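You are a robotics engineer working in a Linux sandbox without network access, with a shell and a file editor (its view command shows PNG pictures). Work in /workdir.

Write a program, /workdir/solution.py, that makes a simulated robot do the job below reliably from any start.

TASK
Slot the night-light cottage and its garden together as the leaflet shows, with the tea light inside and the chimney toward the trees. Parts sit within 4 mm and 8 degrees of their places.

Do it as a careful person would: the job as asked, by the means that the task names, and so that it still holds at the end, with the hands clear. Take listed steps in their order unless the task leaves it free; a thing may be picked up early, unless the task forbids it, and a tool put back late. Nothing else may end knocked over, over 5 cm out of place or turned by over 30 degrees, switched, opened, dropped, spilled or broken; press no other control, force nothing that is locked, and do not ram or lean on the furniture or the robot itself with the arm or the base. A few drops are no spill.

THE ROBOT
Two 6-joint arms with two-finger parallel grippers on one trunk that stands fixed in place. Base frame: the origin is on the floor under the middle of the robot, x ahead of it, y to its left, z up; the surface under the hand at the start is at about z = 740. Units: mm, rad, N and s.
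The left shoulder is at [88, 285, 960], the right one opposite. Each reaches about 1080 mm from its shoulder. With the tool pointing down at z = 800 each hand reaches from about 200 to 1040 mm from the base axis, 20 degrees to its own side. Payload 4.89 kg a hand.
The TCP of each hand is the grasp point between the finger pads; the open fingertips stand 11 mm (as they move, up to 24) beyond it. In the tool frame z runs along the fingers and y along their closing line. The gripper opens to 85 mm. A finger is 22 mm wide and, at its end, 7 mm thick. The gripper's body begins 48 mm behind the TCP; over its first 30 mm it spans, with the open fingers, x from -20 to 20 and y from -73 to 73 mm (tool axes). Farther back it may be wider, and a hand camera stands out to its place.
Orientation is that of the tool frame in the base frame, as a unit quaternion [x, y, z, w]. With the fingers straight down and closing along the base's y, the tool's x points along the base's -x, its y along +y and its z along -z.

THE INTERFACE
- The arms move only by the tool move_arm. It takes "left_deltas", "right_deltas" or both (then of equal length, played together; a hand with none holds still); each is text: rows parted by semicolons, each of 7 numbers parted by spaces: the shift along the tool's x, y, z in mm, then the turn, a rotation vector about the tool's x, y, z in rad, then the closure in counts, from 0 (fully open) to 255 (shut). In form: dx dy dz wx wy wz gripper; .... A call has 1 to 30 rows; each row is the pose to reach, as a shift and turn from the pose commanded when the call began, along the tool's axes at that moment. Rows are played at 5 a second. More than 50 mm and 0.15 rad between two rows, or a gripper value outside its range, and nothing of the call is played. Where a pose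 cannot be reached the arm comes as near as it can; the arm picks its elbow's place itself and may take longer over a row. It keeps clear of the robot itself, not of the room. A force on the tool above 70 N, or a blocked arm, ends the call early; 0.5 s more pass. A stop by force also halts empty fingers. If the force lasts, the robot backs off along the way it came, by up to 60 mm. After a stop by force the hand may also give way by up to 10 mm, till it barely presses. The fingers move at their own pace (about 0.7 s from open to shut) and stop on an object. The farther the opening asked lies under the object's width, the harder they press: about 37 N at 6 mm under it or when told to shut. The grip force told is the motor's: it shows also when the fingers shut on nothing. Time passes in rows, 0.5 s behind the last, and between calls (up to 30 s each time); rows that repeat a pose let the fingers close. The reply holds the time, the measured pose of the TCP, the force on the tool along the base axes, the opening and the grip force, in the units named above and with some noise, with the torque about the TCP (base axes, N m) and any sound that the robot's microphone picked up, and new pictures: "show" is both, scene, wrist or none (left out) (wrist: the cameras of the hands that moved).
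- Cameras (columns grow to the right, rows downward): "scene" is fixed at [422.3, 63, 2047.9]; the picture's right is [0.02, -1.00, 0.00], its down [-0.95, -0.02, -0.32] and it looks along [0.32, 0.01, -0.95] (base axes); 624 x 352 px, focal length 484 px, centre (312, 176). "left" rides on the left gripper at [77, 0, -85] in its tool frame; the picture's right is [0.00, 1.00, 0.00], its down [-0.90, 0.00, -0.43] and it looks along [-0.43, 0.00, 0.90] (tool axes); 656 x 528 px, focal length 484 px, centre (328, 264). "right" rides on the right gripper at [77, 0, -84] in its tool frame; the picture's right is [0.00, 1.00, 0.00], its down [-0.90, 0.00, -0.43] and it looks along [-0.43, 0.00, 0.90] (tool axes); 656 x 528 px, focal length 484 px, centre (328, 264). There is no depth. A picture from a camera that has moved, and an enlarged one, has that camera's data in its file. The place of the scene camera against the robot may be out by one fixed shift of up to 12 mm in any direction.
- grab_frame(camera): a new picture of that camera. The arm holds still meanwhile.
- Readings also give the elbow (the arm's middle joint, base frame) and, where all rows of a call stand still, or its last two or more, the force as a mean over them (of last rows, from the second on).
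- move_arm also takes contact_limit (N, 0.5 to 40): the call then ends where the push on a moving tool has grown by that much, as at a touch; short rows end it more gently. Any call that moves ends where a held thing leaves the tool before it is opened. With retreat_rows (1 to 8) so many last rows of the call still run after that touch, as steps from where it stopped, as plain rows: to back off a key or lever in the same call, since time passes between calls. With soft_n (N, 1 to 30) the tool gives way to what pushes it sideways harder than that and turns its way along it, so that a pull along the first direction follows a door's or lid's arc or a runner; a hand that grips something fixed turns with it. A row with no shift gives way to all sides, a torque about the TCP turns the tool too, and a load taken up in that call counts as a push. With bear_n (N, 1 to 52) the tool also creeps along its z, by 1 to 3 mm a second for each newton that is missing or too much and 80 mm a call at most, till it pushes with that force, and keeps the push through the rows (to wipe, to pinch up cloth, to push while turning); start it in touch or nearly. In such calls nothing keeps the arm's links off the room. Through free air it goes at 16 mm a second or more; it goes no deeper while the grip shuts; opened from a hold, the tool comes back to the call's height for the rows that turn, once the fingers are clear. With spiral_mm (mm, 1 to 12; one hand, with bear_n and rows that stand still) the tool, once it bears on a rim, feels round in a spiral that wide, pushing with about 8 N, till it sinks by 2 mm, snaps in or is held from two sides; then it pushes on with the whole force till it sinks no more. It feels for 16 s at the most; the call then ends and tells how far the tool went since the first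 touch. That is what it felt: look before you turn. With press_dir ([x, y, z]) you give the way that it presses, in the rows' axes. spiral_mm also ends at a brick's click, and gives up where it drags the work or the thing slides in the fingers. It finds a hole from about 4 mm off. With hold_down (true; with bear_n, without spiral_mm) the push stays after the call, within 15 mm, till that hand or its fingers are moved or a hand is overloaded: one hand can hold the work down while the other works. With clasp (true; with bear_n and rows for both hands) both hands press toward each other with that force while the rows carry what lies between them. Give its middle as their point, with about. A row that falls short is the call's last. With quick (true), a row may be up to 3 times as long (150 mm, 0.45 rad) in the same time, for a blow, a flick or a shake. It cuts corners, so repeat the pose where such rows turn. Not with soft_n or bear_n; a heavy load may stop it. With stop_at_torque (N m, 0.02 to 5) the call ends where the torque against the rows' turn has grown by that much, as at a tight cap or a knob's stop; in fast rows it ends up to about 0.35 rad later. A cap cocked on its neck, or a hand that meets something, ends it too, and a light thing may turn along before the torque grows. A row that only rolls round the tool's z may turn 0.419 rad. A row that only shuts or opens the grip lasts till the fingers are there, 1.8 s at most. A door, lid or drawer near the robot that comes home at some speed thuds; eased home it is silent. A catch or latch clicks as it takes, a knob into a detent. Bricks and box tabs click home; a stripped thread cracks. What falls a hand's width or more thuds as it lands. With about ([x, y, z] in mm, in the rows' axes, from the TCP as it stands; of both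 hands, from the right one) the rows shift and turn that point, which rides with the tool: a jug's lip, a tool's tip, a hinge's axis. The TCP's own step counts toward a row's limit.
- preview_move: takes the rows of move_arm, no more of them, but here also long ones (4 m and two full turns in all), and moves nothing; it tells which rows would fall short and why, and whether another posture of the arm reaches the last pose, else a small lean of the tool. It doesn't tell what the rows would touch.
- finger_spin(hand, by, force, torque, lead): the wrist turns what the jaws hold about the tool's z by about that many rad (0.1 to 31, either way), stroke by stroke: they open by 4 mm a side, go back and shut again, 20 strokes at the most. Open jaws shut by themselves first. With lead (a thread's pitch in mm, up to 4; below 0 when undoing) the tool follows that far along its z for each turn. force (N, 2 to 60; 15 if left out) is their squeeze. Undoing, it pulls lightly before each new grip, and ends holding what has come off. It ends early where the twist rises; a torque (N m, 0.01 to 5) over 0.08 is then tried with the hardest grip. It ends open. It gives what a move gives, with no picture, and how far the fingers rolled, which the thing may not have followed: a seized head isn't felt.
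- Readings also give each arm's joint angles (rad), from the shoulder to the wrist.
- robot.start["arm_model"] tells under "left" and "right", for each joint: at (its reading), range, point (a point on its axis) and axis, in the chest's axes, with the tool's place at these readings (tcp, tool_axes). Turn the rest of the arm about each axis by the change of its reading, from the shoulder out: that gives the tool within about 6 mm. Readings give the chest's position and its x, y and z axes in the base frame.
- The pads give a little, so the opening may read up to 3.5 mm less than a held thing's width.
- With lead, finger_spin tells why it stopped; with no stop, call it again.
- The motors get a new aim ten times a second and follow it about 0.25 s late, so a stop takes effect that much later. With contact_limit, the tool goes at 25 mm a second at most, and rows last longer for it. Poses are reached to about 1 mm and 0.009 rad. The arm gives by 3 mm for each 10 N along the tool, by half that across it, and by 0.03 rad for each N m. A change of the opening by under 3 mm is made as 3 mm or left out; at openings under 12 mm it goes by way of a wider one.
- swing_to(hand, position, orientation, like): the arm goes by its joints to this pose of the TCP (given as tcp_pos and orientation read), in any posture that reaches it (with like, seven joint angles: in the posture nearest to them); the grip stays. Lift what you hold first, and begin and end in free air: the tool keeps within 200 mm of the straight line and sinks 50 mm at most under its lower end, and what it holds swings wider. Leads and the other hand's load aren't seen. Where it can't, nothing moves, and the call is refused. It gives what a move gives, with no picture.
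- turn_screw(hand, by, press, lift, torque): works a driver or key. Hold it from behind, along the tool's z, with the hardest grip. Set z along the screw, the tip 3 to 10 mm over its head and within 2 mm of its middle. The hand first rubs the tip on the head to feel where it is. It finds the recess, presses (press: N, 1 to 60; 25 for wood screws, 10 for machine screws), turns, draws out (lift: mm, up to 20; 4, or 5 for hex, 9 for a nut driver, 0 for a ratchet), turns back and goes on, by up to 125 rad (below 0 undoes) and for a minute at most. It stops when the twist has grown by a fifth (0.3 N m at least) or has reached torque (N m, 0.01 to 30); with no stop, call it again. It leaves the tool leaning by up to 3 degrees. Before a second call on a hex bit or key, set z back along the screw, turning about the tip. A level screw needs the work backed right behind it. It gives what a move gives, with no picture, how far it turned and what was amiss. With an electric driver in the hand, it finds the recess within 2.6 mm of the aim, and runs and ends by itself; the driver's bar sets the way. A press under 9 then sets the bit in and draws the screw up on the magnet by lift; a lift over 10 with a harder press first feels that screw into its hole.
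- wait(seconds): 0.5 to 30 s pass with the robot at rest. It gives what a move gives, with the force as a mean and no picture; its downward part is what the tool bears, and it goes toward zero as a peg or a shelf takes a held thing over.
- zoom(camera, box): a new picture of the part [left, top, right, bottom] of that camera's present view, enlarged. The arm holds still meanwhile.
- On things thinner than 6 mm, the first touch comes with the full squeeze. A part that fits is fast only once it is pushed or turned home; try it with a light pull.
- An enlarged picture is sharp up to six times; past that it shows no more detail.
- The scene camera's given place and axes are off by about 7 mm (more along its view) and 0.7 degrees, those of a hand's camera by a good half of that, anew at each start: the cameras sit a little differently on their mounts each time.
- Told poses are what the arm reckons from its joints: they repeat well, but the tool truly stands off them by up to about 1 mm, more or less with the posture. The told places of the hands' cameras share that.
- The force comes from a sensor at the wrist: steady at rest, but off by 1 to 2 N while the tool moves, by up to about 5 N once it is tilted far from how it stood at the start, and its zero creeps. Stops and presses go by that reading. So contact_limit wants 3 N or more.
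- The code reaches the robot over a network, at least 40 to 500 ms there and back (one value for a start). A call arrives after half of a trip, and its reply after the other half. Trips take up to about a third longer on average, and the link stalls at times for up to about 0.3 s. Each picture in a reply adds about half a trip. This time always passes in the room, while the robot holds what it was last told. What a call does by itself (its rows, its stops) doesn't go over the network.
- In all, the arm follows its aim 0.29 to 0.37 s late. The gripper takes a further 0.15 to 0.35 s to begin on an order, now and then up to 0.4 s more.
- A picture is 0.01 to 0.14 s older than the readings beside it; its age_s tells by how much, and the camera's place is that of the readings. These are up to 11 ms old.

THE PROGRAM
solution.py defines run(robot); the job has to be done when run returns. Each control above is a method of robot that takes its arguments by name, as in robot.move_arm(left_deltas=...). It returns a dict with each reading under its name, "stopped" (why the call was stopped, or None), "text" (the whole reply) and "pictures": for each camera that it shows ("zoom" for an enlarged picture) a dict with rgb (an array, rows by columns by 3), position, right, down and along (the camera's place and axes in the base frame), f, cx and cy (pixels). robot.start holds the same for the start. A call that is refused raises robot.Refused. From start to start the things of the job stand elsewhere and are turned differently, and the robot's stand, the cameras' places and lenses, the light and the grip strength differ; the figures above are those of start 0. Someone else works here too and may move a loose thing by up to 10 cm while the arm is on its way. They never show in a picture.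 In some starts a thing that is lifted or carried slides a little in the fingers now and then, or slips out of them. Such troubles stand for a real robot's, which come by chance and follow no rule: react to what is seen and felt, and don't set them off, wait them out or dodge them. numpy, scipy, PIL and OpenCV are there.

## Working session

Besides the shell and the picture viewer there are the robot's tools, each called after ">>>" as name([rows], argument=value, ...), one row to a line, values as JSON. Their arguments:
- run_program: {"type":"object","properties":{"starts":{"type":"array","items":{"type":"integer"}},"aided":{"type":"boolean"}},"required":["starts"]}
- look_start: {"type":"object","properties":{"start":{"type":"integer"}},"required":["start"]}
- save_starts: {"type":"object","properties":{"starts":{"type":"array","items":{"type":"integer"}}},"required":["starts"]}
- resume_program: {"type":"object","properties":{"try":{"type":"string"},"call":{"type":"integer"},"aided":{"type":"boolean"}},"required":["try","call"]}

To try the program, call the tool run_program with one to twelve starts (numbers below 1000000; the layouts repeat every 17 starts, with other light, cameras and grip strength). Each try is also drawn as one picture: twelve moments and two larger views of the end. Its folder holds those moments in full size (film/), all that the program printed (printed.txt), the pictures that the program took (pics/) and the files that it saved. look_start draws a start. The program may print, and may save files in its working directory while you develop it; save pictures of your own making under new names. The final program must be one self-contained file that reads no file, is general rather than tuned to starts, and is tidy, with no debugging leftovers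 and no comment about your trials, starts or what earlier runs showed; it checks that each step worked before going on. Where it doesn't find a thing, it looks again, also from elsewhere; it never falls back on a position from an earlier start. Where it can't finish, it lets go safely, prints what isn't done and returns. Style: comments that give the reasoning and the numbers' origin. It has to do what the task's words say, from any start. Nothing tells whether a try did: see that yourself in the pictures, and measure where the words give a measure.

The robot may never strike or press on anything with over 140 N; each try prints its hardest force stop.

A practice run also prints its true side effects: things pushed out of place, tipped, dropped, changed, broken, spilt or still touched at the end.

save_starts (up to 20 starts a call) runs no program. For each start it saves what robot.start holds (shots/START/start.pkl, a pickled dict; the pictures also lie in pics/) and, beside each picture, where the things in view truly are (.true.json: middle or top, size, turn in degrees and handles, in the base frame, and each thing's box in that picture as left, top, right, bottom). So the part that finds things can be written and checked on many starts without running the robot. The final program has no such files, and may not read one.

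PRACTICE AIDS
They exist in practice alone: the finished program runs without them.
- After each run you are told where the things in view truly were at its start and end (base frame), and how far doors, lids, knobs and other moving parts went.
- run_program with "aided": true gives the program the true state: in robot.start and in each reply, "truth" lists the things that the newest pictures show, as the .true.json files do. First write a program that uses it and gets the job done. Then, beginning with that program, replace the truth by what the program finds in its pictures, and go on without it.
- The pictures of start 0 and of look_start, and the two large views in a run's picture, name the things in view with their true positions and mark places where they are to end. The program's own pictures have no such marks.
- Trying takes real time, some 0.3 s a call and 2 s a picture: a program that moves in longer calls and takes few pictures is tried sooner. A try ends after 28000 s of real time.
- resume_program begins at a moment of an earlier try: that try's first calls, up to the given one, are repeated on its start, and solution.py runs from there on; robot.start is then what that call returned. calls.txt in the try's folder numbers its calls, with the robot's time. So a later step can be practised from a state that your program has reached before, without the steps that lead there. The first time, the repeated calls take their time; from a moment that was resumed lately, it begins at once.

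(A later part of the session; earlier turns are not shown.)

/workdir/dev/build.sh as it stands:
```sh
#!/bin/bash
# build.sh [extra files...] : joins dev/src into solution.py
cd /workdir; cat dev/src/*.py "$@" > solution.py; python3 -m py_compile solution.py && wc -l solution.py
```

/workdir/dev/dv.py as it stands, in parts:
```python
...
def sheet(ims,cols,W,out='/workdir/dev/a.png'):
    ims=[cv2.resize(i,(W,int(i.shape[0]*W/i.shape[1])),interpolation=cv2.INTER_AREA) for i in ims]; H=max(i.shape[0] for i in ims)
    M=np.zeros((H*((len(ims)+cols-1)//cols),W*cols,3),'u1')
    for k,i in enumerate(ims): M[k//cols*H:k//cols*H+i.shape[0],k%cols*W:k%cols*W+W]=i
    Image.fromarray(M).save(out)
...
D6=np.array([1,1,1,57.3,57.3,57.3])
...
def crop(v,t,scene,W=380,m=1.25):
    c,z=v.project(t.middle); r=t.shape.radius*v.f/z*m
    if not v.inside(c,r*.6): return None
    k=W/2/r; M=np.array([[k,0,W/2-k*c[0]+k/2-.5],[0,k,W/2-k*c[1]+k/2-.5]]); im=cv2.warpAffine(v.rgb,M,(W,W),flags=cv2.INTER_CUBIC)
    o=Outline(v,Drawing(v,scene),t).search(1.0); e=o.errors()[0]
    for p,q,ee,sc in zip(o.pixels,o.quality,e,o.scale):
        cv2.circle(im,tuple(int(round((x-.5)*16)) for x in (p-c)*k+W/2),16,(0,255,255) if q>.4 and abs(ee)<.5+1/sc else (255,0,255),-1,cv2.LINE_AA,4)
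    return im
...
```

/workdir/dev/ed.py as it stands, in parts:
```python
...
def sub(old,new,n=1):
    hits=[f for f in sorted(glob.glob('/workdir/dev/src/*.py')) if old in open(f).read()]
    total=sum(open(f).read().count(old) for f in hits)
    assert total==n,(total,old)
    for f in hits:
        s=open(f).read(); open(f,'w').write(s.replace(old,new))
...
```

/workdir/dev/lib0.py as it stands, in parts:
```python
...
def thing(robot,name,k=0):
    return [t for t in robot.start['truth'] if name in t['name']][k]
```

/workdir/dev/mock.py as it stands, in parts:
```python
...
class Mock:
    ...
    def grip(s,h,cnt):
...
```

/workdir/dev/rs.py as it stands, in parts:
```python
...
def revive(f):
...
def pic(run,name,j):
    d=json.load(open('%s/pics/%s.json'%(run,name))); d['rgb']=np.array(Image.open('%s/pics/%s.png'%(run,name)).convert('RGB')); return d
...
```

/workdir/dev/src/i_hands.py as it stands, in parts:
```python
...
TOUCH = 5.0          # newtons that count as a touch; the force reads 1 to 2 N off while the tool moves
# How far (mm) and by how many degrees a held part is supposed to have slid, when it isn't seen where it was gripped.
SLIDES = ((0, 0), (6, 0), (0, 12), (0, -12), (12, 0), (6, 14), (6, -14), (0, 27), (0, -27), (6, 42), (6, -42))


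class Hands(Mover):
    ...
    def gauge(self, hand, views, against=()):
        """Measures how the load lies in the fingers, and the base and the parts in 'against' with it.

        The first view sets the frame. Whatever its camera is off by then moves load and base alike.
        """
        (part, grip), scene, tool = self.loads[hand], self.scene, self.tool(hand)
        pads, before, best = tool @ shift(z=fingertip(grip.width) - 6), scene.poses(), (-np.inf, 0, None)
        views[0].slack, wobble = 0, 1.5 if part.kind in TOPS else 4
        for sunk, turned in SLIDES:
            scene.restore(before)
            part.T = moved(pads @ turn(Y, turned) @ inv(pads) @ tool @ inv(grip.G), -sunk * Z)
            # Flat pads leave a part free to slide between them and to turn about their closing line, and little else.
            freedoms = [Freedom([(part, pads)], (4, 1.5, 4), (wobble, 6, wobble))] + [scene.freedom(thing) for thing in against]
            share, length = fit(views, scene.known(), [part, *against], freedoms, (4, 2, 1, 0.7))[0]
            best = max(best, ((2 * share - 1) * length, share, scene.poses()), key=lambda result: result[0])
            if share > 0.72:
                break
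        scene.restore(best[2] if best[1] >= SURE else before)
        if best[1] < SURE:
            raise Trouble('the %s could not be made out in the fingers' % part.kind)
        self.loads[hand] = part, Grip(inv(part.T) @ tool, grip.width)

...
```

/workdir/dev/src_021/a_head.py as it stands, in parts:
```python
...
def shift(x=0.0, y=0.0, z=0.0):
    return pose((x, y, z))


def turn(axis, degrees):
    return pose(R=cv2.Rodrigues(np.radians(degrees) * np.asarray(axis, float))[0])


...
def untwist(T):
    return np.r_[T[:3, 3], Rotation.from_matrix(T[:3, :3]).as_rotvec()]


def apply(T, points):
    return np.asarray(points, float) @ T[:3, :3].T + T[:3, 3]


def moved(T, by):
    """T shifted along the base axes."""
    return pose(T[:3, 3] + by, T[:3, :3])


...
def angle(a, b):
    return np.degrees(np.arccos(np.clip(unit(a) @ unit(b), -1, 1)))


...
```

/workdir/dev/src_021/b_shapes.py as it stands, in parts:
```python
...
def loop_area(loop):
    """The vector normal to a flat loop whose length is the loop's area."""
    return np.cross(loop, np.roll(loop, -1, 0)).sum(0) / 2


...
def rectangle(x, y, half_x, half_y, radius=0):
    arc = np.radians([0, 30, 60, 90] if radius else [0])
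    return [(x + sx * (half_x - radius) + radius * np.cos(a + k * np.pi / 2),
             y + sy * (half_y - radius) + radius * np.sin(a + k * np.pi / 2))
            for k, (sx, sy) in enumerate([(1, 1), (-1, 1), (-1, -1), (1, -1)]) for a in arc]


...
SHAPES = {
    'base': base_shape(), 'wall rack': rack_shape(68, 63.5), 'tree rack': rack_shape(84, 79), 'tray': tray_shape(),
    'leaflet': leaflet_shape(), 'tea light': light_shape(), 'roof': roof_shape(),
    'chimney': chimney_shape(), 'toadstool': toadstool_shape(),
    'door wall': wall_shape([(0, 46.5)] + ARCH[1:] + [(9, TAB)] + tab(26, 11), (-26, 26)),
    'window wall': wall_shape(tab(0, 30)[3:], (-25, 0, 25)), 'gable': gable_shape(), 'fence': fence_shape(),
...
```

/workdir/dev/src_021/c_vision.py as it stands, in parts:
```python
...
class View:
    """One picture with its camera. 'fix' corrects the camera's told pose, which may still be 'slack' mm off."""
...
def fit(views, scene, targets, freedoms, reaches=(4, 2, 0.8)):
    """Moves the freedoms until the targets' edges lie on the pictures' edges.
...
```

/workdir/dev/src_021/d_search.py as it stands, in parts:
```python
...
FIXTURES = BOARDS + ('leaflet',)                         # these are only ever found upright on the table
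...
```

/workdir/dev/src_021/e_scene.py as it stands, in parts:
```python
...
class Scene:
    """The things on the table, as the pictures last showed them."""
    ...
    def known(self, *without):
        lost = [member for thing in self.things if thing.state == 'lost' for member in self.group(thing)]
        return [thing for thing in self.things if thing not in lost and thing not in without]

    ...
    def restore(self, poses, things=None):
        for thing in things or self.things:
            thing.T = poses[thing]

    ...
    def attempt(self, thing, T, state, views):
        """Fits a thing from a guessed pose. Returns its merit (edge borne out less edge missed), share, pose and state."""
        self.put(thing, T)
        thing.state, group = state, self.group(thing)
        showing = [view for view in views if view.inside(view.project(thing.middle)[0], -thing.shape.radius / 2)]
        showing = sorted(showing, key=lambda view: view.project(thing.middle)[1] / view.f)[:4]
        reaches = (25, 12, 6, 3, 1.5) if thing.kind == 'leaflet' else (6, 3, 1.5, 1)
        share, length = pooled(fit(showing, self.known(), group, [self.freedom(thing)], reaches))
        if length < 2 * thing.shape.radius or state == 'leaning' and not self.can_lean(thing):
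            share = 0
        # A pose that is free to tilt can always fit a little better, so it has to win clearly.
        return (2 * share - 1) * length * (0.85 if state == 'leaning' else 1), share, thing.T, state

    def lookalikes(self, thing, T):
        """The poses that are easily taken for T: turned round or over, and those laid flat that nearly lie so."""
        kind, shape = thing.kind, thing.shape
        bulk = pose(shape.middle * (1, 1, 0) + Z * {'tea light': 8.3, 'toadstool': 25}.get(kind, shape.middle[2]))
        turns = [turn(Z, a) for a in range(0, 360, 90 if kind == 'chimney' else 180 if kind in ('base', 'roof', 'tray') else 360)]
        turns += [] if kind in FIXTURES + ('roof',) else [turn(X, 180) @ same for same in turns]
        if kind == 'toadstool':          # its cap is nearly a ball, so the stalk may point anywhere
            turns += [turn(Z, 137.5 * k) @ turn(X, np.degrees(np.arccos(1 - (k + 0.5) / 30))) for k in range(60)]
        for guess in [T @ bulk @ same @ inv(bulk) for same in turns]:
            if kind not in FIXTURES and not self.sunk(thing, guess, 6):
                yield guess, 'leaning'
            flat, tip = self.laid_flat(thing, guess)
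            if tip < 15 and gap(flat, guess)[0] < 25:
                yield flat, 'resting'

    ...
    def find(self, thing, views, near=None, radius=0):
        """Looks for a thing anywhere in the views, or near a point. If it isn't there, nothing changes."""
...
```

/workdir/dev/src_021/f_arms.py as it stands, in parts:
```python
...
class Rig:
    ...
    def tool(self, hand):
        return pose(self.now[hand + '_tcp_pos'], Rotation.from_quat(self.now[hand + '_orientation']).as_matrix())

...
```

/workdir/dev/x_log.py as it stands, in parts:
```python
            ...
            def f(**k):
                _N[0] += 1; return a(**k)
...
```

```bash
cd /workdir/dev && cat > t21.py <<'EOF'
from rs import *
j,vs,_=revive('../runs/022_start115/world_0034.pkl')
t=[t for t in j.scene.things if t.kind=='tea light'][0]
print(t.T,t.state,t.on and t.on.kind, apply(inv(j.scene.base.T),t.middle), j.scene.base.shape.high, t.shape.rests)
import glob
fs=sorted(glob.glob('../runs/022_start115/pics/*.png'))
fs=[f for f in fs if 35<=int(f.split('/')[-1][:3])<=60][:8]
print(fs)
sheet([np.array(Image.open(f).convert('RGB')) for f in fs],4,400)
EOF
python3 t21.py; sed -n '/def rests/,/def /p' src/b_shapes.py
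```

```text
[[   1.     -0.03    0.    791.49]
 [  -0.03   -1.     -0.   -105.35]
 [   0.      0.     -1.    774.  ]
 [   0.      0.      0.      1.  ]] resting None [185.68   4.47  17.  ] [122.    80.    16.02] (array([[ 0.69, -0.08,  0.72],
       [-0.37,  0.59,  0.72],
       [ 0.  ,  0.69,  0.72],
       [ 0.66, -0.21,  0.72],
       [-0.23,  0.65,  0.72],
       [-0.08,  0.69,  0.72],
       [ 0.69,  0.08,  0.72],
       [-0.65,  0.23,  0.72],
       [-0.59,  0.37,  0.72],
       [-0.49,  0.49,  0.72],
       [-0.41,  0.56,  0.72],
       [ 0.37,  0.59,  0.72],
       [ 0.65, -0.23,  0.72],
       [ 0.49,  0.49,  0.72],
       [ 0.41,  0.56,  0.72],
       [ 0.59,  0.37,  0.72],
       [ 0.65,  0.23,  0.72],
       [ 0.66,  0.21,  0.72],
       [-0.65, -0.23,  0.72],
       [-0.59, -0.37,  0.72],
       [-0.49, -0.49,  0.72],
       [ 0.08,  0.69,  0.72],
       [ 0.23,  0.65,  0.72],
       [ 0.49, -0.49,  0.72],
       [ 0.59, -0.37,  0.72],
       [-0.69, -0.08,  0.72],
       [-0.66, -0.21,  0.72],
       [-0.69,  0.08,  0.72],
       [-0.66,  0.21,  0.72],
       [ 0.08, -0.69,  0.72],
       [ 0.23, -0.65,  0.72],
       [ 0.37, -0.59,  0.72],
       [ 0.41, -0.56,  0.72],
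       [-0.37, -0.59,  0.72],
       [-0.41, -0.56,  0.72],
       [-0.23, -0.65,  0.72],
       [-0.08, -0.69,  0.72],
       [-0.  , -0.69,  0.72],
       [-0.11, -0.99,  0.01],
       [-0.11, -0.99,  0.01],
       [-0.85, -0.53,  0.01],
       [-0.85, -0.53,  0.01],
       [-0.94, -0.33,  0.01],
       [-0.94, -0.33,  0.01],
       [ 0.53, -0.85,  0.01],
       [ 0.53, -0.85,  0.01],
       [ 0.11, -0.99,  0.01],
       [ 0.11, -0.99,  0.01],
       [ 0.33, -0.94,  0.01],
       [ 0.33, -0.94,  0.01],
       [ 0.26, -0.76, -0.6 ],
       [ 0.26, -0.76, -0.6 ],
       [-0.71, -0.71,  0.01],
       [-0.71, -0.71,  0.01],
       [-0.33,  0.94,  0.01],
       [-0.33,  0.94,  0.01],
       [-0.11,  0.99,  0.01],
       [-0.11,  0.99,  0.01],
       [-0.71,  0.71,  0.01],
       [-0.71,  0.71,  0.01],
       [-0.53,  0.85,  0.01],
       [-0.53,  0.85,  0.01],
       [-0.85,  0.53,  0.01],
       [-0.85,  0.53,  0.01],
       [-0.94,  0.33,  0.01],
       [-0.94,  0.33,  0.01],
       [-0.26,  0.76, -0.6 ],
       [-0.26,  0.76, -0.6 ],
       [ 0.71,  0.71,  0.01],
       [ 0.71,  0.71,  0.01],
       [ 0.85,  0.53,  0.01],
       [ 0.85,  0.53,  0.01],
       [ 0.53,  0.85,  0.01],
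       [ 0.53,  0.85,  0.01],
       [ 0.8 , -0.09, -0.6 ],
       [ 0.8 , -0.09, -0.6 ],
       [ 0.76, -0.26, -0.6 ],
       [ 0.76, -0.26, -0.6 ],
       [ 0.99, -0.11,  0.01],
       [ 0.99, -0.11,  0.01],
       [ 0.94, -0.33,  0.01],
       [ 0.94, -0.33,  0.01],
       [ 0.68, -0.43, -0.6 ],
       [ 0.68, -0.43, -0.6 ],
       [-0.68, -0.43, -0.6 ],
       [-0.68, -0.43, -0.6 ],
       [ 0.57, -0.57, -0.6 ],
       [ 0.57, -0.57, -0.6 ],
       [ 0.43, -0.68, -0.6 ],
       [ 0.43, -0.68, -0.6 ],
       [ 0.99,  0.11,  0.01],
       [ 0.99,  0.11,  0.01],
       [ 0.94,  0.33,  0.01],
       [ 0.94,  0.33,  0.01],
       [ 0.26,  0.76, -0.6 ],
       [ 0.26,  0.76, -0.6 ],
       [ 0.43,  0.68, -0.6 ],
       [ 0.43,  0.68, -0.6 ],
       [ 0.68,  0.43, -0.6 ],
       [ 0.68,  0.43, -0.6 ],
       [ 0.57,  0.57, -0.6 ],
       [ 0.57,  0.57, -0.6 ],
       [ 0.09,  0.8 , -0.6 ],
       [ 0.09,  0.8 , -0.6 ],
       [-0.09,  0.8 , -0.6 ],
       [-0.09,  0.8 , -0.6 ],
       [-0.99,  0.11,  0.01],
       [-0.99,  0.11,  0.01],
       [-0.99, -0.11,  0.01],
       [-0.99, -0.11,  0.01],
       [ 0.11,  0.99,  0.01],
       [ 0.11,  0.99,  0.01],
       [ 0.33,  0.94,  0.01],
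       [ 0.33,  0.94,  0.01],
       [ 0.71, -0.71,  0.01],
       [ 0.71, -0.71,  0.01],
       [ 0.85, -0.53,  0.01],
       [ 0.85, -0.53,  0.01],
       [-0.76, -0.26, -0.6 ],
       [-0.76, -0.26, -0.6 ],
       [-0.8 , -0.09, -0.6 ],
       [-0.8 , -0.09, -0.6 ],
       [-0.8 ,  0.09, -0.6 ],
       [-0.8 ,  0.09, -0.6 ],
       [-0.33, -0.94,  0.01],
       [-0.33, -0.94,  0.01],
       [-0.53, -0.85,  0.01],
       [-0.53, -0.85,  0.01],
       [ 0.76,  0.26, -0.6 ],
       [ 0.76,  0.26, -0.6 ],
       [ 0.8 ,  0.09, -0.6 ],
       [ 0.8 ,  0.09, -0.6 ],
       [-0.76,  0.26, -0.6 ],
       [-0.76,  0.26, -0.6 ],
       [ 0.  ,  0.  ,  1.  ],
       [ 0.  ,  0.  ,  1.  ],
       [ 0.  ,  0.  ,  1.  ],
       [ 0.  ,  0.  ,  1.  ],
       [ 0.  ,  0.  ,  1.  ],
       [ 0.  ,  0.  ,  1.  ],
       [ 0.  ,  0.  ,  1.  ],
       [ 0.  ,  0.  ,  1.  ],
       [-0.57, -0.57, -0.6 ],
       [-0.57, -0.57, -0.6 ],
       [-0.43, -0.68, -0.6 ],
       [-0.43, -0.68, -0.6 ],
       [-0.26, -0.76, -0.6 ],
       [-0.26, -0.76, -0.6 ],
       [-0.43,  0.68, -0.6 ],
       [-0.43,  0.68, -0.6 ],
       [ 0.09, -0.8 , -0.6 ],
       [ 0.09, -0.8 , -0.6 ],
       [-0.09, -0.8 , -0.6 ],
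       [-0.09, -0.8 , -0.6 ],
       [ 0.  ,  0.  , -1.  ],
       [ 0.  ,  0.  , -1.  ],
       [ 0.  ,  0.  , -1.  ],
       [ 0.  ,  0.  , -1.  ],
       [ 0.  ,  0.  , -1.  ],
       [ 0.  ,  0.  , -1.  ],
       [ 0.  ,  0.  , -1.  ],
       [ 0.  ,  0.  , -1.  ],
       [ 0.  ,  0.  , -1.  ],
       [ 0.  ,  0.  , -1.  ],
       [ 0.  ,  0.  , -1.  ],
       [ 0.  ,  0.  , -1.  ],
       [ 0.  ,  0.  , -1.  ],
       [ 0.  ,  0.  , -1.  ],
       [ 0.  ,  0.  , -1.  ],
       [ 0.  ,  0.  , -1.  ],
       [ 0.  ,  0.  , -1.  ],
       [ 0.  ,  0.  , -1.  ],
       [ 0.  ,  0.  , -1.  ],
       [ 0.  ,  0.  , -1.  ],
       [ 0.  ,  0.  , -1.  ],
       [ 0.  ,  0.  , -1.  ],
       [ 0.  ,  0.  , -1.  ],
       [ 0.  ,  0.  , -1.  ],
       [ 0.  ,  0.  , -1.  ],
       [ 0.  ,  0.  , -1.  ],
       [-0.68,  0.43, -0.6 ],
       [-0.68,  0.43, -0.6 ],
       [-0.57,  0.57, -0.6 ],
       [-0.57,  0.57, -0.6 ]]), array([0.01, 0.01, 0.  , 0.  , 0.01, 0.01, 0.01, 0.01, 0.01, 0.01, 0.  , 0.01, 0.01, 0.01, 0.  , 0.01, 0.01, 0.  , 0.01, 0.01, 0.01, 0.01, 0.01, 0.01, 0.01, 0.01, 0.  , 0.01, 0.  , 0.01, 0.01, 0.01,
       0.  , 0.01, 0.  , 0.01, 0.01, 0.  , 0.  , 0.  , 0.  , 0.  , 0.  , 0.  , 0.  , 0.  , 0.  , 0.  , 0.  , 0.  , 0.  , 0.  , 0.  , 0.  , 0.  , 0.  , 0.  , 0.  , 0.  , 0.  , 0.  , 0.  , 0.  , 0.  ,
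       0.  , 0.  , 0.  , 0.  , 0.  , 0.  , 0.  , 0.  , 0.  , 0.  , 0.  , 0.  , 0.  , 0.  , 0.  , 0.  , 0.  , 0.  , 0.  , 0.  , 0.  , 0.  , 0.  , 0.  , 0.  , 0.  , 0.  , 0.  , 0.  , 0.  , 0.  , 0.  ,
       0.  , 0.  , 0.  , 0.  , 0.  , 0.  , 0.  , 0.  , 0.  , 0.  , 0.  , 0.  , 0.  , 0.  , 0.  , 0.  , 0.  , 0.  , 0.  , 0.  , 0.  , 0.  , 0.  , 0.  , 0.  , 0.  , 0.  , 0.  , 0.  , 0.  , 0.  , 0.  ,
       0.  , 0.  , 0.  , 0.  , 0.  , 0.  , 0.  , 0.  , 0.  , 0.  , 0.  , 0.  , 0.  , 0.  , 0.  , 0.  , 0.  , 0.  , 0.  , 0.  , 0.  , 0.  , 0.  , 0.  , 0.  , 0.  , 0.01, 0.  , 0.01, 0.04, 0.04, 0.04,
       0.01, 0.02, 0.04, 0.03, 0.04, 0.01, 0.  , 0.04, 0.02, 0.02, 0.01, 0.01, 0.03, 0.  , 0.03, 0.  , 0.02, 0.03, 0.03, 0.03, 0.  , 0.  , 0.  , 0.  ]))
['../runs/022_start115/pics/035_left.png', '../runs/022_start115/pics/040_right.png', '../runs/022_start115/pics/042_right.png', '../runs/022_start115/pics/045_right.png', '../runs/022_start115/pics/048_zoom.png', '../runs/022_start115/pics/052_zoom.png', '../runs/022_start115/pics/058_right.png']
    def rests(self):
        """The directions that can point down when it lies on a level top, and how likely each is."""
        hull, centre = ConvexHull(self.corners), self.skin[0].mean(0)
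        normals, heights = hull.equations[:, :3], -hull.equations @ np.r_[centre, 1]
        steady = np.all(heights[:, None] * normals @ normals.T <= heights + 0.01, axis=1)
        chances = norm([loop_area(self.corners[s]) for s in hull.simplices], axis=1) / heights ** 2 * steady
        return normals, chances / chances.sum()

    def cloud(self):
```

View /workdir/dev/a.png

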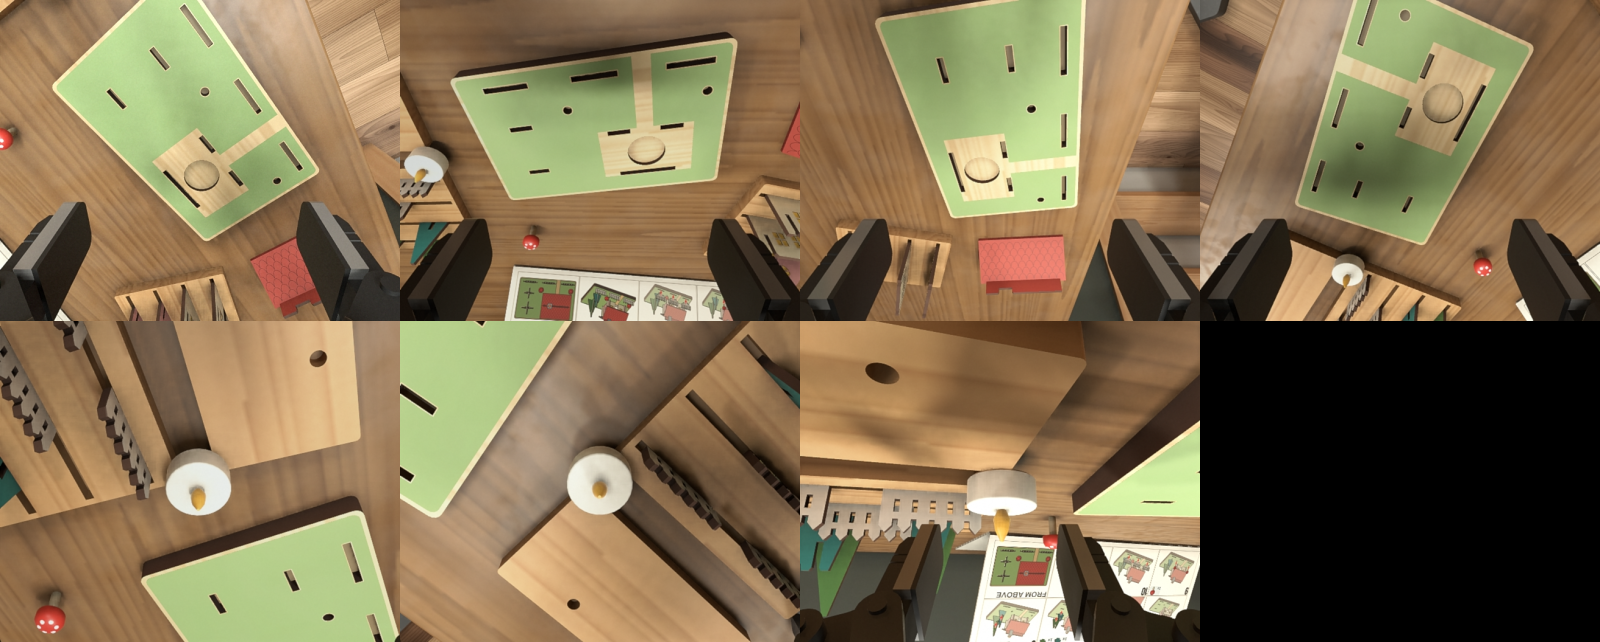

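```bash
cd /workdir/dev && grep -n "" ../runs/022_start116/log.txt | sed -n '/===== fence 3/,$p' | cut -c1-190; cat ed.py; grep -n "rests" src/*.py | cut -c1-160
```

```text
143:1434 #514 ===== fence 3
144:1450 #518 take fence slotted [ 871.  -297.9  762.6] tilt 0 right cost 38 tool tilt 15 w 5.0
145:1467 #524  closed 4.7 off [-0.1 -0.7 -0.3] [-0.2, 0.6, 1.3]
146:1471 #526 TROUBLE in play the fence slipped out of the fingers 0.97/138 | stopped in row 5 (right hand): the held thing left the tool; the commanded pose is now the measured one [85.3, 0
147:1471 #526 HUNT fence
148:1496 #534  find fence True leaning [  -0.9   -1.5 -118.7] tilt 0
149:1508 #538  moved fence [ 3.1 -0.2  1.1 -0.2 -0.3 -0.4]
150:1508 #538 take fence leaning [ 871.5 -302.4  762.4] tilt 0 right cost 38 tool tilt 15 w 5.0
151:1526 #544  closed 4.7 off [0.2 0.5 0.2] [0.2, 0.5, 1.1]
152:1542 #550  gauge 0.24/575 slid [-4.3 -0.7 -3.6 -0.1  0.6 -0.1]
153:1550 #553 TROUBLE in gauge the fence could not be made out in the fingers 0.31/542 0.94/1451 | None [85.3, 4.7]
154:1558 #557  gauge 0.28/569 slid [-0.4 -0.4 -0.3  0.   0.2 -0. ]
155:1566 #560 TROUBLE in gauge the fence could not be made out in the fingers 0.27/500 0.94/1469 | None [85.3, 4.7]
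156:1574 #564  gauge 0.26/564 slid [-1.1  0.1 -0.2 -0.1  3.   0.1]
157:1581 #567 TROUBLE in gauge the fence could not be made out in the fingers 0.26/495 0.93/1458 | None [85.3, 4.7]
158:1581 #567 SET_DOWN right
159:1625 #578  moved wall rack [ 2.3 -0.1 -0.  -0.   0.  -0.2]
160:1625 #578  find fence True resting [-10.2  -1.6   2.7] tilt 0
161:1625 #578 take fence resting [ 941.4 -132.7  758.3] tilt 0 right cost 34 tool tilt 14 w 5.0
162:1651 #585  closed 5.0 off [-0.7 -0.1 -0.1] [-0.1, -0.4, 1.7]
163:1664 #590  gauge 0.93/480 slid [ 0.7 -1.1 -0.7 -0.3  0.  -0.1]
164:1669 #593  gauge 0.95/439 0.96/1363 slid [-0.9 -0.1  1.1  0.1 -0.1 -0.3]
165:1677 #597   touch [-0.   0.4  8.2  0.1  0.1 -0.2] [0.2, 0.1, 1.2]  the force on the tool changed by as much as  depth 10.5
166:1695 #598   spiral [-0.5  0.3 -1.   0.1  0.  -0.8] [0.3, -3.7, 10.4]  depth 10.5
167:1695 #600  gauge 0.92/364 0.97/1025 slid [ 0.2 -0.   1.1 -0.6 -0.4  0.2]
168:1702 #604  seat fence 3 True [-0.2  0.4 -0.1  0.5 -0.2 -0.6] 0.97/1373
169:1702 #604 INSPECT
170:1754 #618  moved wall rack [-1.9 -0.7  0.  -0.   0.   0.1]
171:1754 #618  seat door wall True [-0.2 -0.1 -0.2 -0.   0.1  0.2] 0.70/432 
172:1754 #618  seat roof True [ 0.3 -0.3 -0.  -0.   0.   0.4] 0.90/3211
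173:1754 #618  seat chimney True [ 0.4 -0.4 -0.5 -0.  -0.   0.3] 0.93/817 
174:1754 #618  seat teal stem True [ 0.3 -0.1 -0.1  0.1 -0.2  0.1] 0.89/481 
175:1754 #618  seat green stem True [-0.4 -0.2 -0.1  0.  -0.1  0. ] 0.91/701 
176:1754 #618  seat teal crown True [-0.4 -0.5 -0.  -0.1  0.   0.3] 0.88/626 
177:1754 #618  seat green crown True [-0.5  0.6 -0.1  0.   0.1  0.2] 0.89/865 
178:1754 #618  seat toadstool 1 True [-0.5 -0.1  0.4  0.   0.   0. ] 0.91/189 
179:1754 #618  seat toadstool 2 True [-0.2  0.3  0.2  0.   0.   0. ] 0.93/229 
180:1754 #618  seat fence 1 True [-0.3  0.3 -0.1 -0.  -0.  -0.1] 0.78/1312
181:1754 #618  seat fence 2 True [-0.4  0.1 -0.1  0.2 -0.  -0.1] 0.72/1449
182:1754 #618  seat fence 3 True [-0.4  0.2 -0.2  0.1 -0.  -0.5] 0.76/1286
183:1765 #619 END wall 2034 cpu 220
import glob
def sub(old,new,n=1):
    hits=[f for f in sorted(glob.glob('/workdir/dev/src/*.py')) if old in open(f).read()]
    total=sum(open(f).read().count(old) for f in hits)
    assert total==n,(total,old)
    for f in hits:
        s=open(f).read(); open(f,'w').write(s.replace(old,new))
def swap(start,end,new):
    """replace from the line containing start up to (not including) the line containing end"""
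    hits=[f for f in sorted(glob.glob('/workdir/dev/src/*.py')) if start in open(f).read()]
    assert len(hits)==1,(hits,start)
    s=open(hits[0]).read(); assert s.count(start)==1,start
    a=s.rfind('\n',0,s.index(start))+1; b=len(s) if end is None else s.rfind('\n',0,s.index(end,a+len(start)))+1
    open(hits[0],'w').write(s[:a]+new+s[b:])
src/b_shapes.py:149:    def rests(self):
src/d_search.py:101:        rests, chances = self.shape.rests
src/d_search.py:102:        down = {'upright': np.tile(-Z, (count, 1)), 'lying': rests[rng.choice(len(rests), count, p=chances)],
src/e_scene.py:81:        downs = shape.rests[0][shape.rests[1] > 0] @ T[:3, :3].T
```

```bash
cd /workdir/dev && cat > t22.py <<'EOF'
from rs import *
ims=[]
j,vs,t=revive('../runs/022_start116/find_0534.pkl')
print(t.kind,t.state,t.middle,len(vs))
for v in vs[:3]:
    im=crop(v,t,j.scene.known(),480,1.8)
    ims.append(im if im is not None else v.rgb)
j,vs,t=revive('../runs/022_start116/find_0578.pkl')
print(t.kind,t.state,t.middle,len(vs))
for v in vs[:3]:
    im=crop(v,t,j.scene.known(),480,1.8)
    ims.append(im if im is not None else v.rgb)
sheet(ims,2,480)
EOF
python3 t22.py
```

```text
fence leaning [ 871.23 -299.34  761.52] 3
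fence resting [ 941.41 -132.7   758.25] 2
```

View /workdir/dev/a.png

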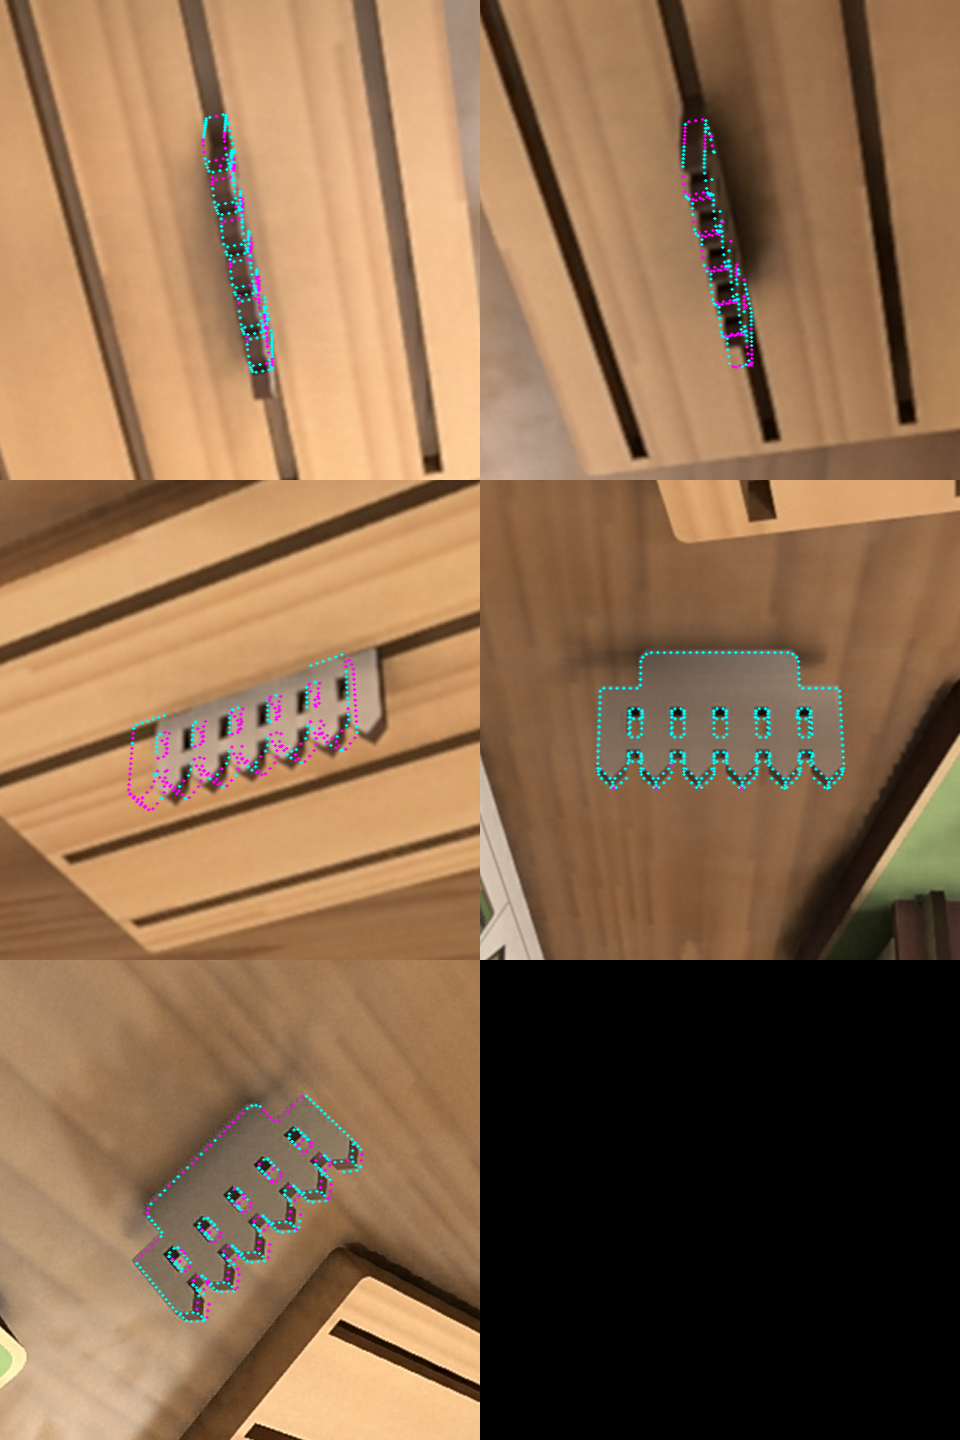

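```bash
cd /workdir/dev && cp -r src src_022 && grep -n -i "fence\|picket" src/b_shapes.py | cut -c1-200; sed -n '/^def fence/,/^$/p' src/b_shapes.py; sed -n 145,157p src/b_shapes.py
```

```text
13:    'teal': ((4.42, -0.52, -0.11), (4.9, -0.56, -0.05)), 'picket': ((5.05, 0.11, -0.14), (5.5, 0.02, -0.05)),
174:FENCES = [(-86.0, -64.0), (-4.0, -64.0), (76.0, -64.0)]
180:         'tree rack': [('fence', -45, -60), ('fence', 45, -60), ('fence', 0, -20), ('teal crown', -42, 20),
218:def fence_shape():
222:    return plate(mirrored(half), 'picket', [rectangle(10.52 * k, 20.5, 1.56, 4) for k in range(-2, 3)])
255:    garden = [(*p, 11.2) for p in TREES.values()] + [(*p, 20.2) for p in FENCES]
288:    'window wall': wall_shape(tab(0, 30)[3:], (-25, 0, 25)), 'gable': gable_shape(), 'fence': fence_shape(),
def fence_shape():
    half = tab(0, 20)[3:] + [(30, TAB)]
    for x in (26.3, 15.78, 5.26):
        half += [(x + 3.7, 32.7), (x, 36.5), (x - 3.7, 32.7), (x - 3.7, 28.7)] + [(x - 6.82, 28.7)] * (x > 6)
    return plate(mirrored(half), 'picket', [rectangle(10.52 * k, 20.5, 1.56, 4) for k in range(-2, 3)])

                    owners.append(i)
        return np.array(points), np.array(owners)

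    def rests(self):
        """The directions that can point down when it lies on a level top, and how likely each is."""
        hull, centre = ConvexHull(self.corners), self.skin[0].mean(0)
        normals, heights = hull.equations[:, :3], -hull.equations @ np.r_[centre, 1]
        steady = np.all(heights[:, None] * normals @ normals.T <= heights + 0.01, axis=1)
        chances = norm([loop_area(self.corners[s]) for s in hull.simplices], axis=1) / heights ** 2 * steady
        return normals, chances / chances.sum()
```

```bash
cd /workdir/dev && sed -n 168,182p src/b_shapes.py | cut -c1-170; python3 - <<'EOF'
from ed import *
sub("""        steady = np.all(heights[:, None] * normals @ normals.T <= heights + 0.01, axis=1)
        chances = norm([loop_area(self.corners[s]) for s in hull.simplices], axis=1) / heights ** 2 * steady
""","""        areas = norm([loop_area(self.corners[s]) for s in hull.simplices], axis=1)
        # It lies on a facet that its centre is over, and never on a mere point such as the flame's tip.
        steady = np.all(heights[:, None] * normals @ normals.T <= heights + 0.01, axis=1) & (areas > 1)
        chances = areas / heights ** 2 * steady
""")
sub("""    for x in (26.3, 15.78, 5.26):
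""","""    for x in PICKET * np.array([2.5, 1.5, 0.5]):
""")
sub("rectangle(10.52 * k, 20.5","rectangle(PICKET * k, 20.5")
sub("""FENCES = [(-86.0, -64.0), (-4.0, -64.0), (76.0, -64.0)]
""","""FENCES = [(-86.0, -64.0), (-4.0, -64.0), (76.0, -64.0)]
PICKET = 10.52       # from one picket of a fence to the next
""")
sub("""        for guess in [T @ bulk @ same @ inv(bulk) for same in turns]:
""","""        if kind == 'fence':              # most of its edges also fit one picket along
            turns += [shift(x=-PICKET), shift(x=PICKET)]
        for guess in [T @ bulk @ same @ inv(bulk) for same in turns]:
""")
sub("""# How far (mm) and by how many degrees a held part is supposed to have slid, when it isn't seen where it was gripped.
SLIDES = ((0, 0), (6, 0), (0, 12), (0, -12), (12, 0), (6, 14), (6, -14), (0, 27), (0, -27), (6, 42), (6, -42))
""","""# How a held part is supposed to have slid, when it isn't seen where it was gripped: mm down, mm aside, degrees.
SLIDES = ((0, 0, 0), (6, 0, 0), (0, 0, 12), (0, 0, -12), (0, PICKET, 0), (0, -PICKET, 0), (12, 0, 0), (6, 0, 14), (6, 0, -14),
          (0, 0, 27), (0, 0, -27), (6, 0, 42), (6, 0, -42))
""")
sub("""        for sunk, turned in SLIDES:
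            scene.restore(before)
            part.T = moved(pads @ turn(Y, turned) @ inv(pads) @ tool @ inv(grip.G), -sunk * Z)
""","""        for sunk, aside, turned in SLIDES:
            scene.restore(before)
            part.T = moved(pads @ turn(Y, turned) @ inv(pads) @ tool @ inv(grip.G), aside * np.cross(tool[:3, 1], Z) - sunk * Z)
""")
sub("""            if share > 0.72:
                break
""","""            if share > (0.85 if part.kind == 'fence' else 0.72):         # a fence fits fairly well one picket off
                break
""")
EOF
cat > t23.py <<'EOF'
from rs import *
for k,s in SHAPES.items():
    if k in FIXTURES: continue
    n,c=s.rests; n=n[c>0]; c=c[c>0]
    u,i=np.unique(np.round(n[:,2],1),return_inverse=True)
    print(k,{float(a):round(float(c[i==m].sum()),3) for m,a in enumerate(u)})
# fence gauge
for f in ('0553','0560'):
    j,vs,_=revive('../runs/022_start116/trouble_%s.pkl'%f)
    h=list(j.loads)[0]; G=j.loads[h][1].G
    t0=time.time(); j.gauge(h,vs,[j.scene.base]); print(untwist(inv(G)@j.loads[h][1].G)*D6, fit(vs,j.scene.known(),[j.loads[h][0]],[],(1,)),time.time()-t0)
j,vs,t=revive('../runs/022_start116/find_0534.pkl'); m=t.middle
print(j.scene.find(t,vs,t.middle,60),t.middle-m,t.state,fit(vs,j.scene.known(),[t],[],(1,)))
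# tea light
j,_,_=revive('../runs/022_start115/world_0034.pkl')
t=[t for t in j.scene.things if t.kind=='tea light'][0]
vs=[View(pic('../runs/022_start115',n,j),j.fixes['right'],j.casts['right'],.7) for n in ('048_zoom','052_zoom')]
for v in vs: print(v.told[:3,3])
print(j.scene.find(t,vs,t.middle,60),t.T,t.state,fit(vs,j.scene.known(),[t],[],(1,)))
EOF
python3 t23.py
```

```text
BASE_TOP = 16.0
RECESS_RADIUS, RECESS_DEPTH = 19.5, 6.0
COTTAGE = (-45.0, 26.0)                  # the cottage's middle on the base; x runs toward the trees
GABLE_X = 44.0                           # the gables stand this far from that middle
WALL_Y = 28.0                            # and the walls this far
TREES = {'teal': (76.0, -20.0), 'green': (74.0, 38.0)}
FENCES = [(-86.0, -64.0), (-4.0, -64.0), (76.0, -64.0)]
TOADSTOOLS = [(-102.0, -36.0), (26.0, -34.0)]
ROOF_RISE = 44.1                         # the eaves' lower edge over the base
NOTCH_X = 26.0                           # the chimney's notch in the ridge
RACK_TOP, RACK_FLOOR = 15.0, 4.5
RACKS = {'wall rack': [('door wall', 0, -60), ('window wall', 0, -20), ('gable', 0, 20), ('gable', 0, 60)],
         'tree rack': [('fence', -45, -60), ('fence', 45, -60), ('fence', 0, -20), ('teal crown', -42, 20),
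                       ('teal stem', 42, 20), ('green stem', -42, 60), ('green crown', 42, 60)]}
Traceback (most recent call last):
  File "/workdir/dev/t23.py", line 1, in <module>
    from rs import *
  File "/workdir/dev/rs.py", line 1, in <module>
    from dv import *
  File "/workdir/dev/dv.py", line 4, in <module>
    for f in sorted(glob.glob('/workdir/dev/src/*.py')): exec(compile(open(f).read(),f,'exec'),globals())
                                                         ~~~~^^^^^^^^^^^^^^^^^^^^^^^^^^^^^^^^^^^^^^^^^^^^
  File "/workdir/dev/src/b_shapes.py", line 291, in <module>
    'window wall': wall_shape(tab(0, 30)[3:], (-25, 0, 25)), 'gable': gable_shape(), 'fence': fence_shape(),
                                                                                              ~~~~~~~~~~~^^
  File "/workdir/dev/src/b_shapes.py", line 224, in fence_shape
    half += [(x + 3.7, 32.7), (x, 36.5), (x - 3.7, 32.7), (x - 3.7, 28.7)] + [(x - 6.82, 28.7)] * (x > 6)
                                                                             ~~~~~~~~~~~~~~~~~~~^~~~~~~~~
TypeError: can't multiply sequence by non-int of type 'numpy.bool'
```

```bash
cd /workdir/dev && python3 - <<'EOF'
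from ed import *
sub("    for x in PICKET * np.array([2.5, 1.5, 0.5]):\n","    for x in (2.5 * PICKET, 1.5 * PICKET, 0.5 * PICKET):\n")
EOF
python3 t23.py
```

```text
tea light {-1.0: 0.54, 0.0: 0.247, 0.7: 0.213}
roof {-1.0: 0.397, 0.0: 0.026, 0.5: 0.0, 0.6: 0.568, 1.0: 0.008}
chimney {-1.0: 0.028, 0.0: 0.968, 1.0: 0.004}
toadstool {-1.0: 0.005, -0.3: 0.581, 0.0: 0.238, 0.7: 0.11, 1.0: 0.066}
door wall {-1.0: 0.0, -0.0: 0.999, 1.0: 0.001}
window wall {-1.0: 0.0, -0.0: 0.999, 1.0: 0.001}
gable {-1.0: 0.002, 0.0: 0.996, 0.8: 0.002}
fence {-1.0: 0.001, 0.0: 0.998, 1.0: 0.001}
teal stem {-1.0: 0.0, -0.7: 0.0, -0.0: 0.996, 0.3: 0.003, 1.0: 0.0}
green stem {-1.0: 0.0, -0.8: 0.0, -0.0: 0.998, 0.3: 0.002, 1.0: 0.0}
teal crown {-1.0: 0.001, -0.0: 0.992, 0.3: 0.007, 1.0: 0.0}
green crown {-1.0: 0.0, -0.0: 0.995, 0.3: 0.004, 1.0: 0.0}
[-6.62 -0.09  6.68 -0.37 -0.54  0.17] [(np.float64(0.923225486119378), np.float64(423.2809391517694))] 1.285529375076294
[-6.59  0.03  6.73 -0.32 -0.9   0.15] [(np.float64(0.6647948777749316), np.float64(420.40536697169296))] 1.2960429191589355
True [-0.76  8.05  1.63] leaning [(np.float64(0.8623184613431365), np.float64(1017.5998368508682))]
[ 744.9 -277.2 1016.2]
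[ 866.2  -31.  1054.1]
True [[   1.     -0.03    0.    792.08]
 [  -0.03   -1.      0.   -106.41]
 [   0.     -0.     -1.    774.  ]
 [   0.      0.      0.      1.  ]] resting [(np.float64(0.42541007591468527), np.float64(444.38789273510747))]
```

```bash
cd /workdir/dev && cat > t23.py <<'EOF'
from rs import *
import os
R='../runs/022_start115'
j,_,_=revive(R+'/world_0034.pkl')
t=[t for t in j.scene.things if t.kind=='tea light'][0]
def mk(n,h): return View(pic(R,n,j),j.fixes[h],j.casts[h],.7)
names=[os.path.basename(f)[:-4] for f in sorted(glob.glob(R+'/pics/*.png')) if 0<int(os.path.basename(f)[:3])<=25]
print(names)
survey=[mk(n,n[4:]) for n in names]
t.state='lost'; t.T=np.eye(4)
old=Scene.attempt
def att(s,th,T,st,v):
    r=old(s,th,T,st,v)
    if r[1]>.4: print('   ',round(r[0]),round(r[1],2),r[3],'tilt %d'%angle(r[2][:3,2],Z),apply(r[2],th.shape.middle))
    return r
Scene.attempt=att
print(j.scene.find(t,survey),t.middle,angle(t.T[:3,2],Z),t.state)
for hs in (('right','left'),('right','right')):
    vs=[mk(n,h) for n,h in zip(('048_zoom','052_zoom'),hs)]
    print(hs,j.scene.find(t,vs,t.middle,60),t.middle,angle(t.T[:3,2],Z),t.state)
sheet([crop(v,t,j.scene.known(),480,1.8) for v in vs],2,480)
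EOF
python3 t23.py
```

```text
['002_left', '006_left', '009_left', '011_left', '014_left', '018_right', '020_right', '023_right', '025_right']
    324 0.71 resting tilt 0 [ 795.89 -107.27  757.  ]
    349 0.73 resting tilt 0 [ 795.7 -107.8  757. ]
    331 0.71 resting tilt 0 [ 795.92 -107.2   757.  ]
    208 0.63 resting tilt 136 [ 799.45 -106.22  752.73]
    12 0.51 resting tilt 136 [ 788.12 -107.05  752.73]
    14 0.51 resting tilt 136 [ 790.02 -110.52  752.73]
    63 0.56 leaning tilt 4 [779.18 125.63 757.87]
    346 0.73 resting tilt 0 [ 795.7  -107.78  757.  ]
True [ 795.7 -107.8  757. ] 0.0 resting
    -45 0.44 resting tilt 136 [ 789.32 -119.07  752.73]
    272 0.86 leaning tilt 179 [ 791.77 -110.03  760.17]
    250 0.83 leaning tilt 179 [ 791.88 -109.81  759.78]
    245 0.82 leaning tilt 179 [ 791.94 -109.83  759.74]
    270 0.85 leaning tilt 179 [ 791.79 -110.    760.13]
    250 0.85 leaning tilt 1 [ 791.94 -108.84  775.18]
('right', 'left') True [ 791.77 -110.03  760.17] 179.68226662508482 leaning
    -45 0.44 resting tilt 0 [ 791.73 -102.57  757.  ]
    -41 0.45 resting tilt 136 [ 783.39 -112.74  752.73]
    12 0.52 resting tilt 136 [ 786.88 -102.21  752.73]
    273 0.86 leaning tilt 177 [ 791.96 -105.69  754.98]
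    270 0.85 leaning tilt 177 [ 791.88 -105.68  754.81]
    271 0.85 leaning tilt 177 [ 791.97 -105.8   755.31]
    272 0.85 leaning tilt 177 [ 791.95 -105.75  755.11]
    313 0.94 leaning tilt 0 [ 791.88 -105.52  770.25]
    -44 0.44 resting tilt 0 [ 790.42 -107.33  757.  ]
('right', 'right') True [ 791.88 -105.52  770.25] 0.41782737784109675 leaning
```

View /workdir/dev/a.png

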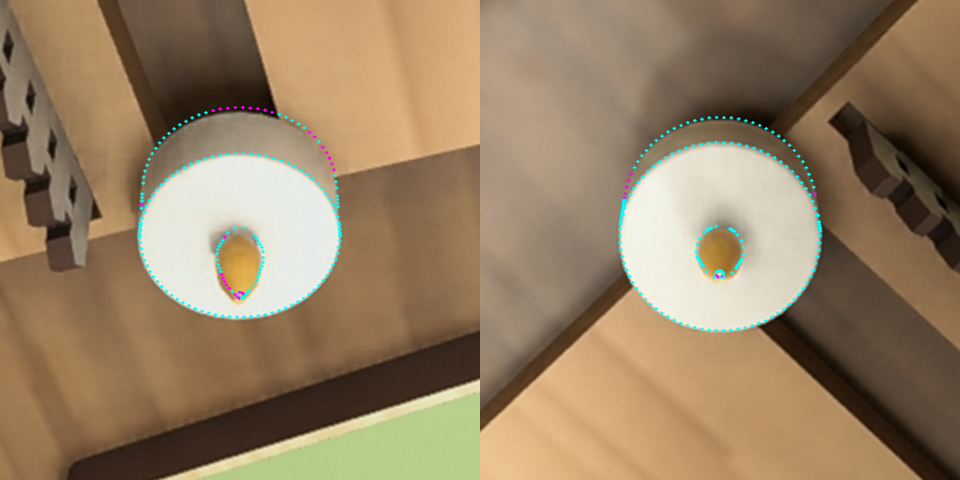

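```bash
cd /workdir/dev && python3 - <<'EOF'
from ed import *
sub("""        # A pose that is free to tilt can always fit a little better, so it has to win clearly.
        return (2 * share - 1) * length * (0.85 if state == 'leaning' else 1), share, thing.T, state
""","""        # A pose that is free to tilt can always fit a little better, so it has to win clearly.
        # So has a tea light face down, which hides the flame that would tell against it.
        doubts = (state == 'leaning') + int(thing.kind == 'tea light' and thing.T[2, 2] < -0.85)
        return (2 * share - 1) * length * 0.85 ** doubts, share, thing.T, state
""")
EOF
python3 t23.py | grep -v "^    "; cd /workdir; dev/build.sh dev/x_log.py
```

```text
['002_left', '006_left', '009_left', '011_left', '014_left', '018_right', '020_right', '023_right', '025_right']
True [ 795.7 -107.8  757. ] 0.0 resting
('right', 'left') True [ 791.94 -108.84  775.18] 1.0174908644085108 leaning
('right', 'right') True [ 791.88 -105.55  770.31] 0.39766600222495313 leaning
2350 solution.py
```

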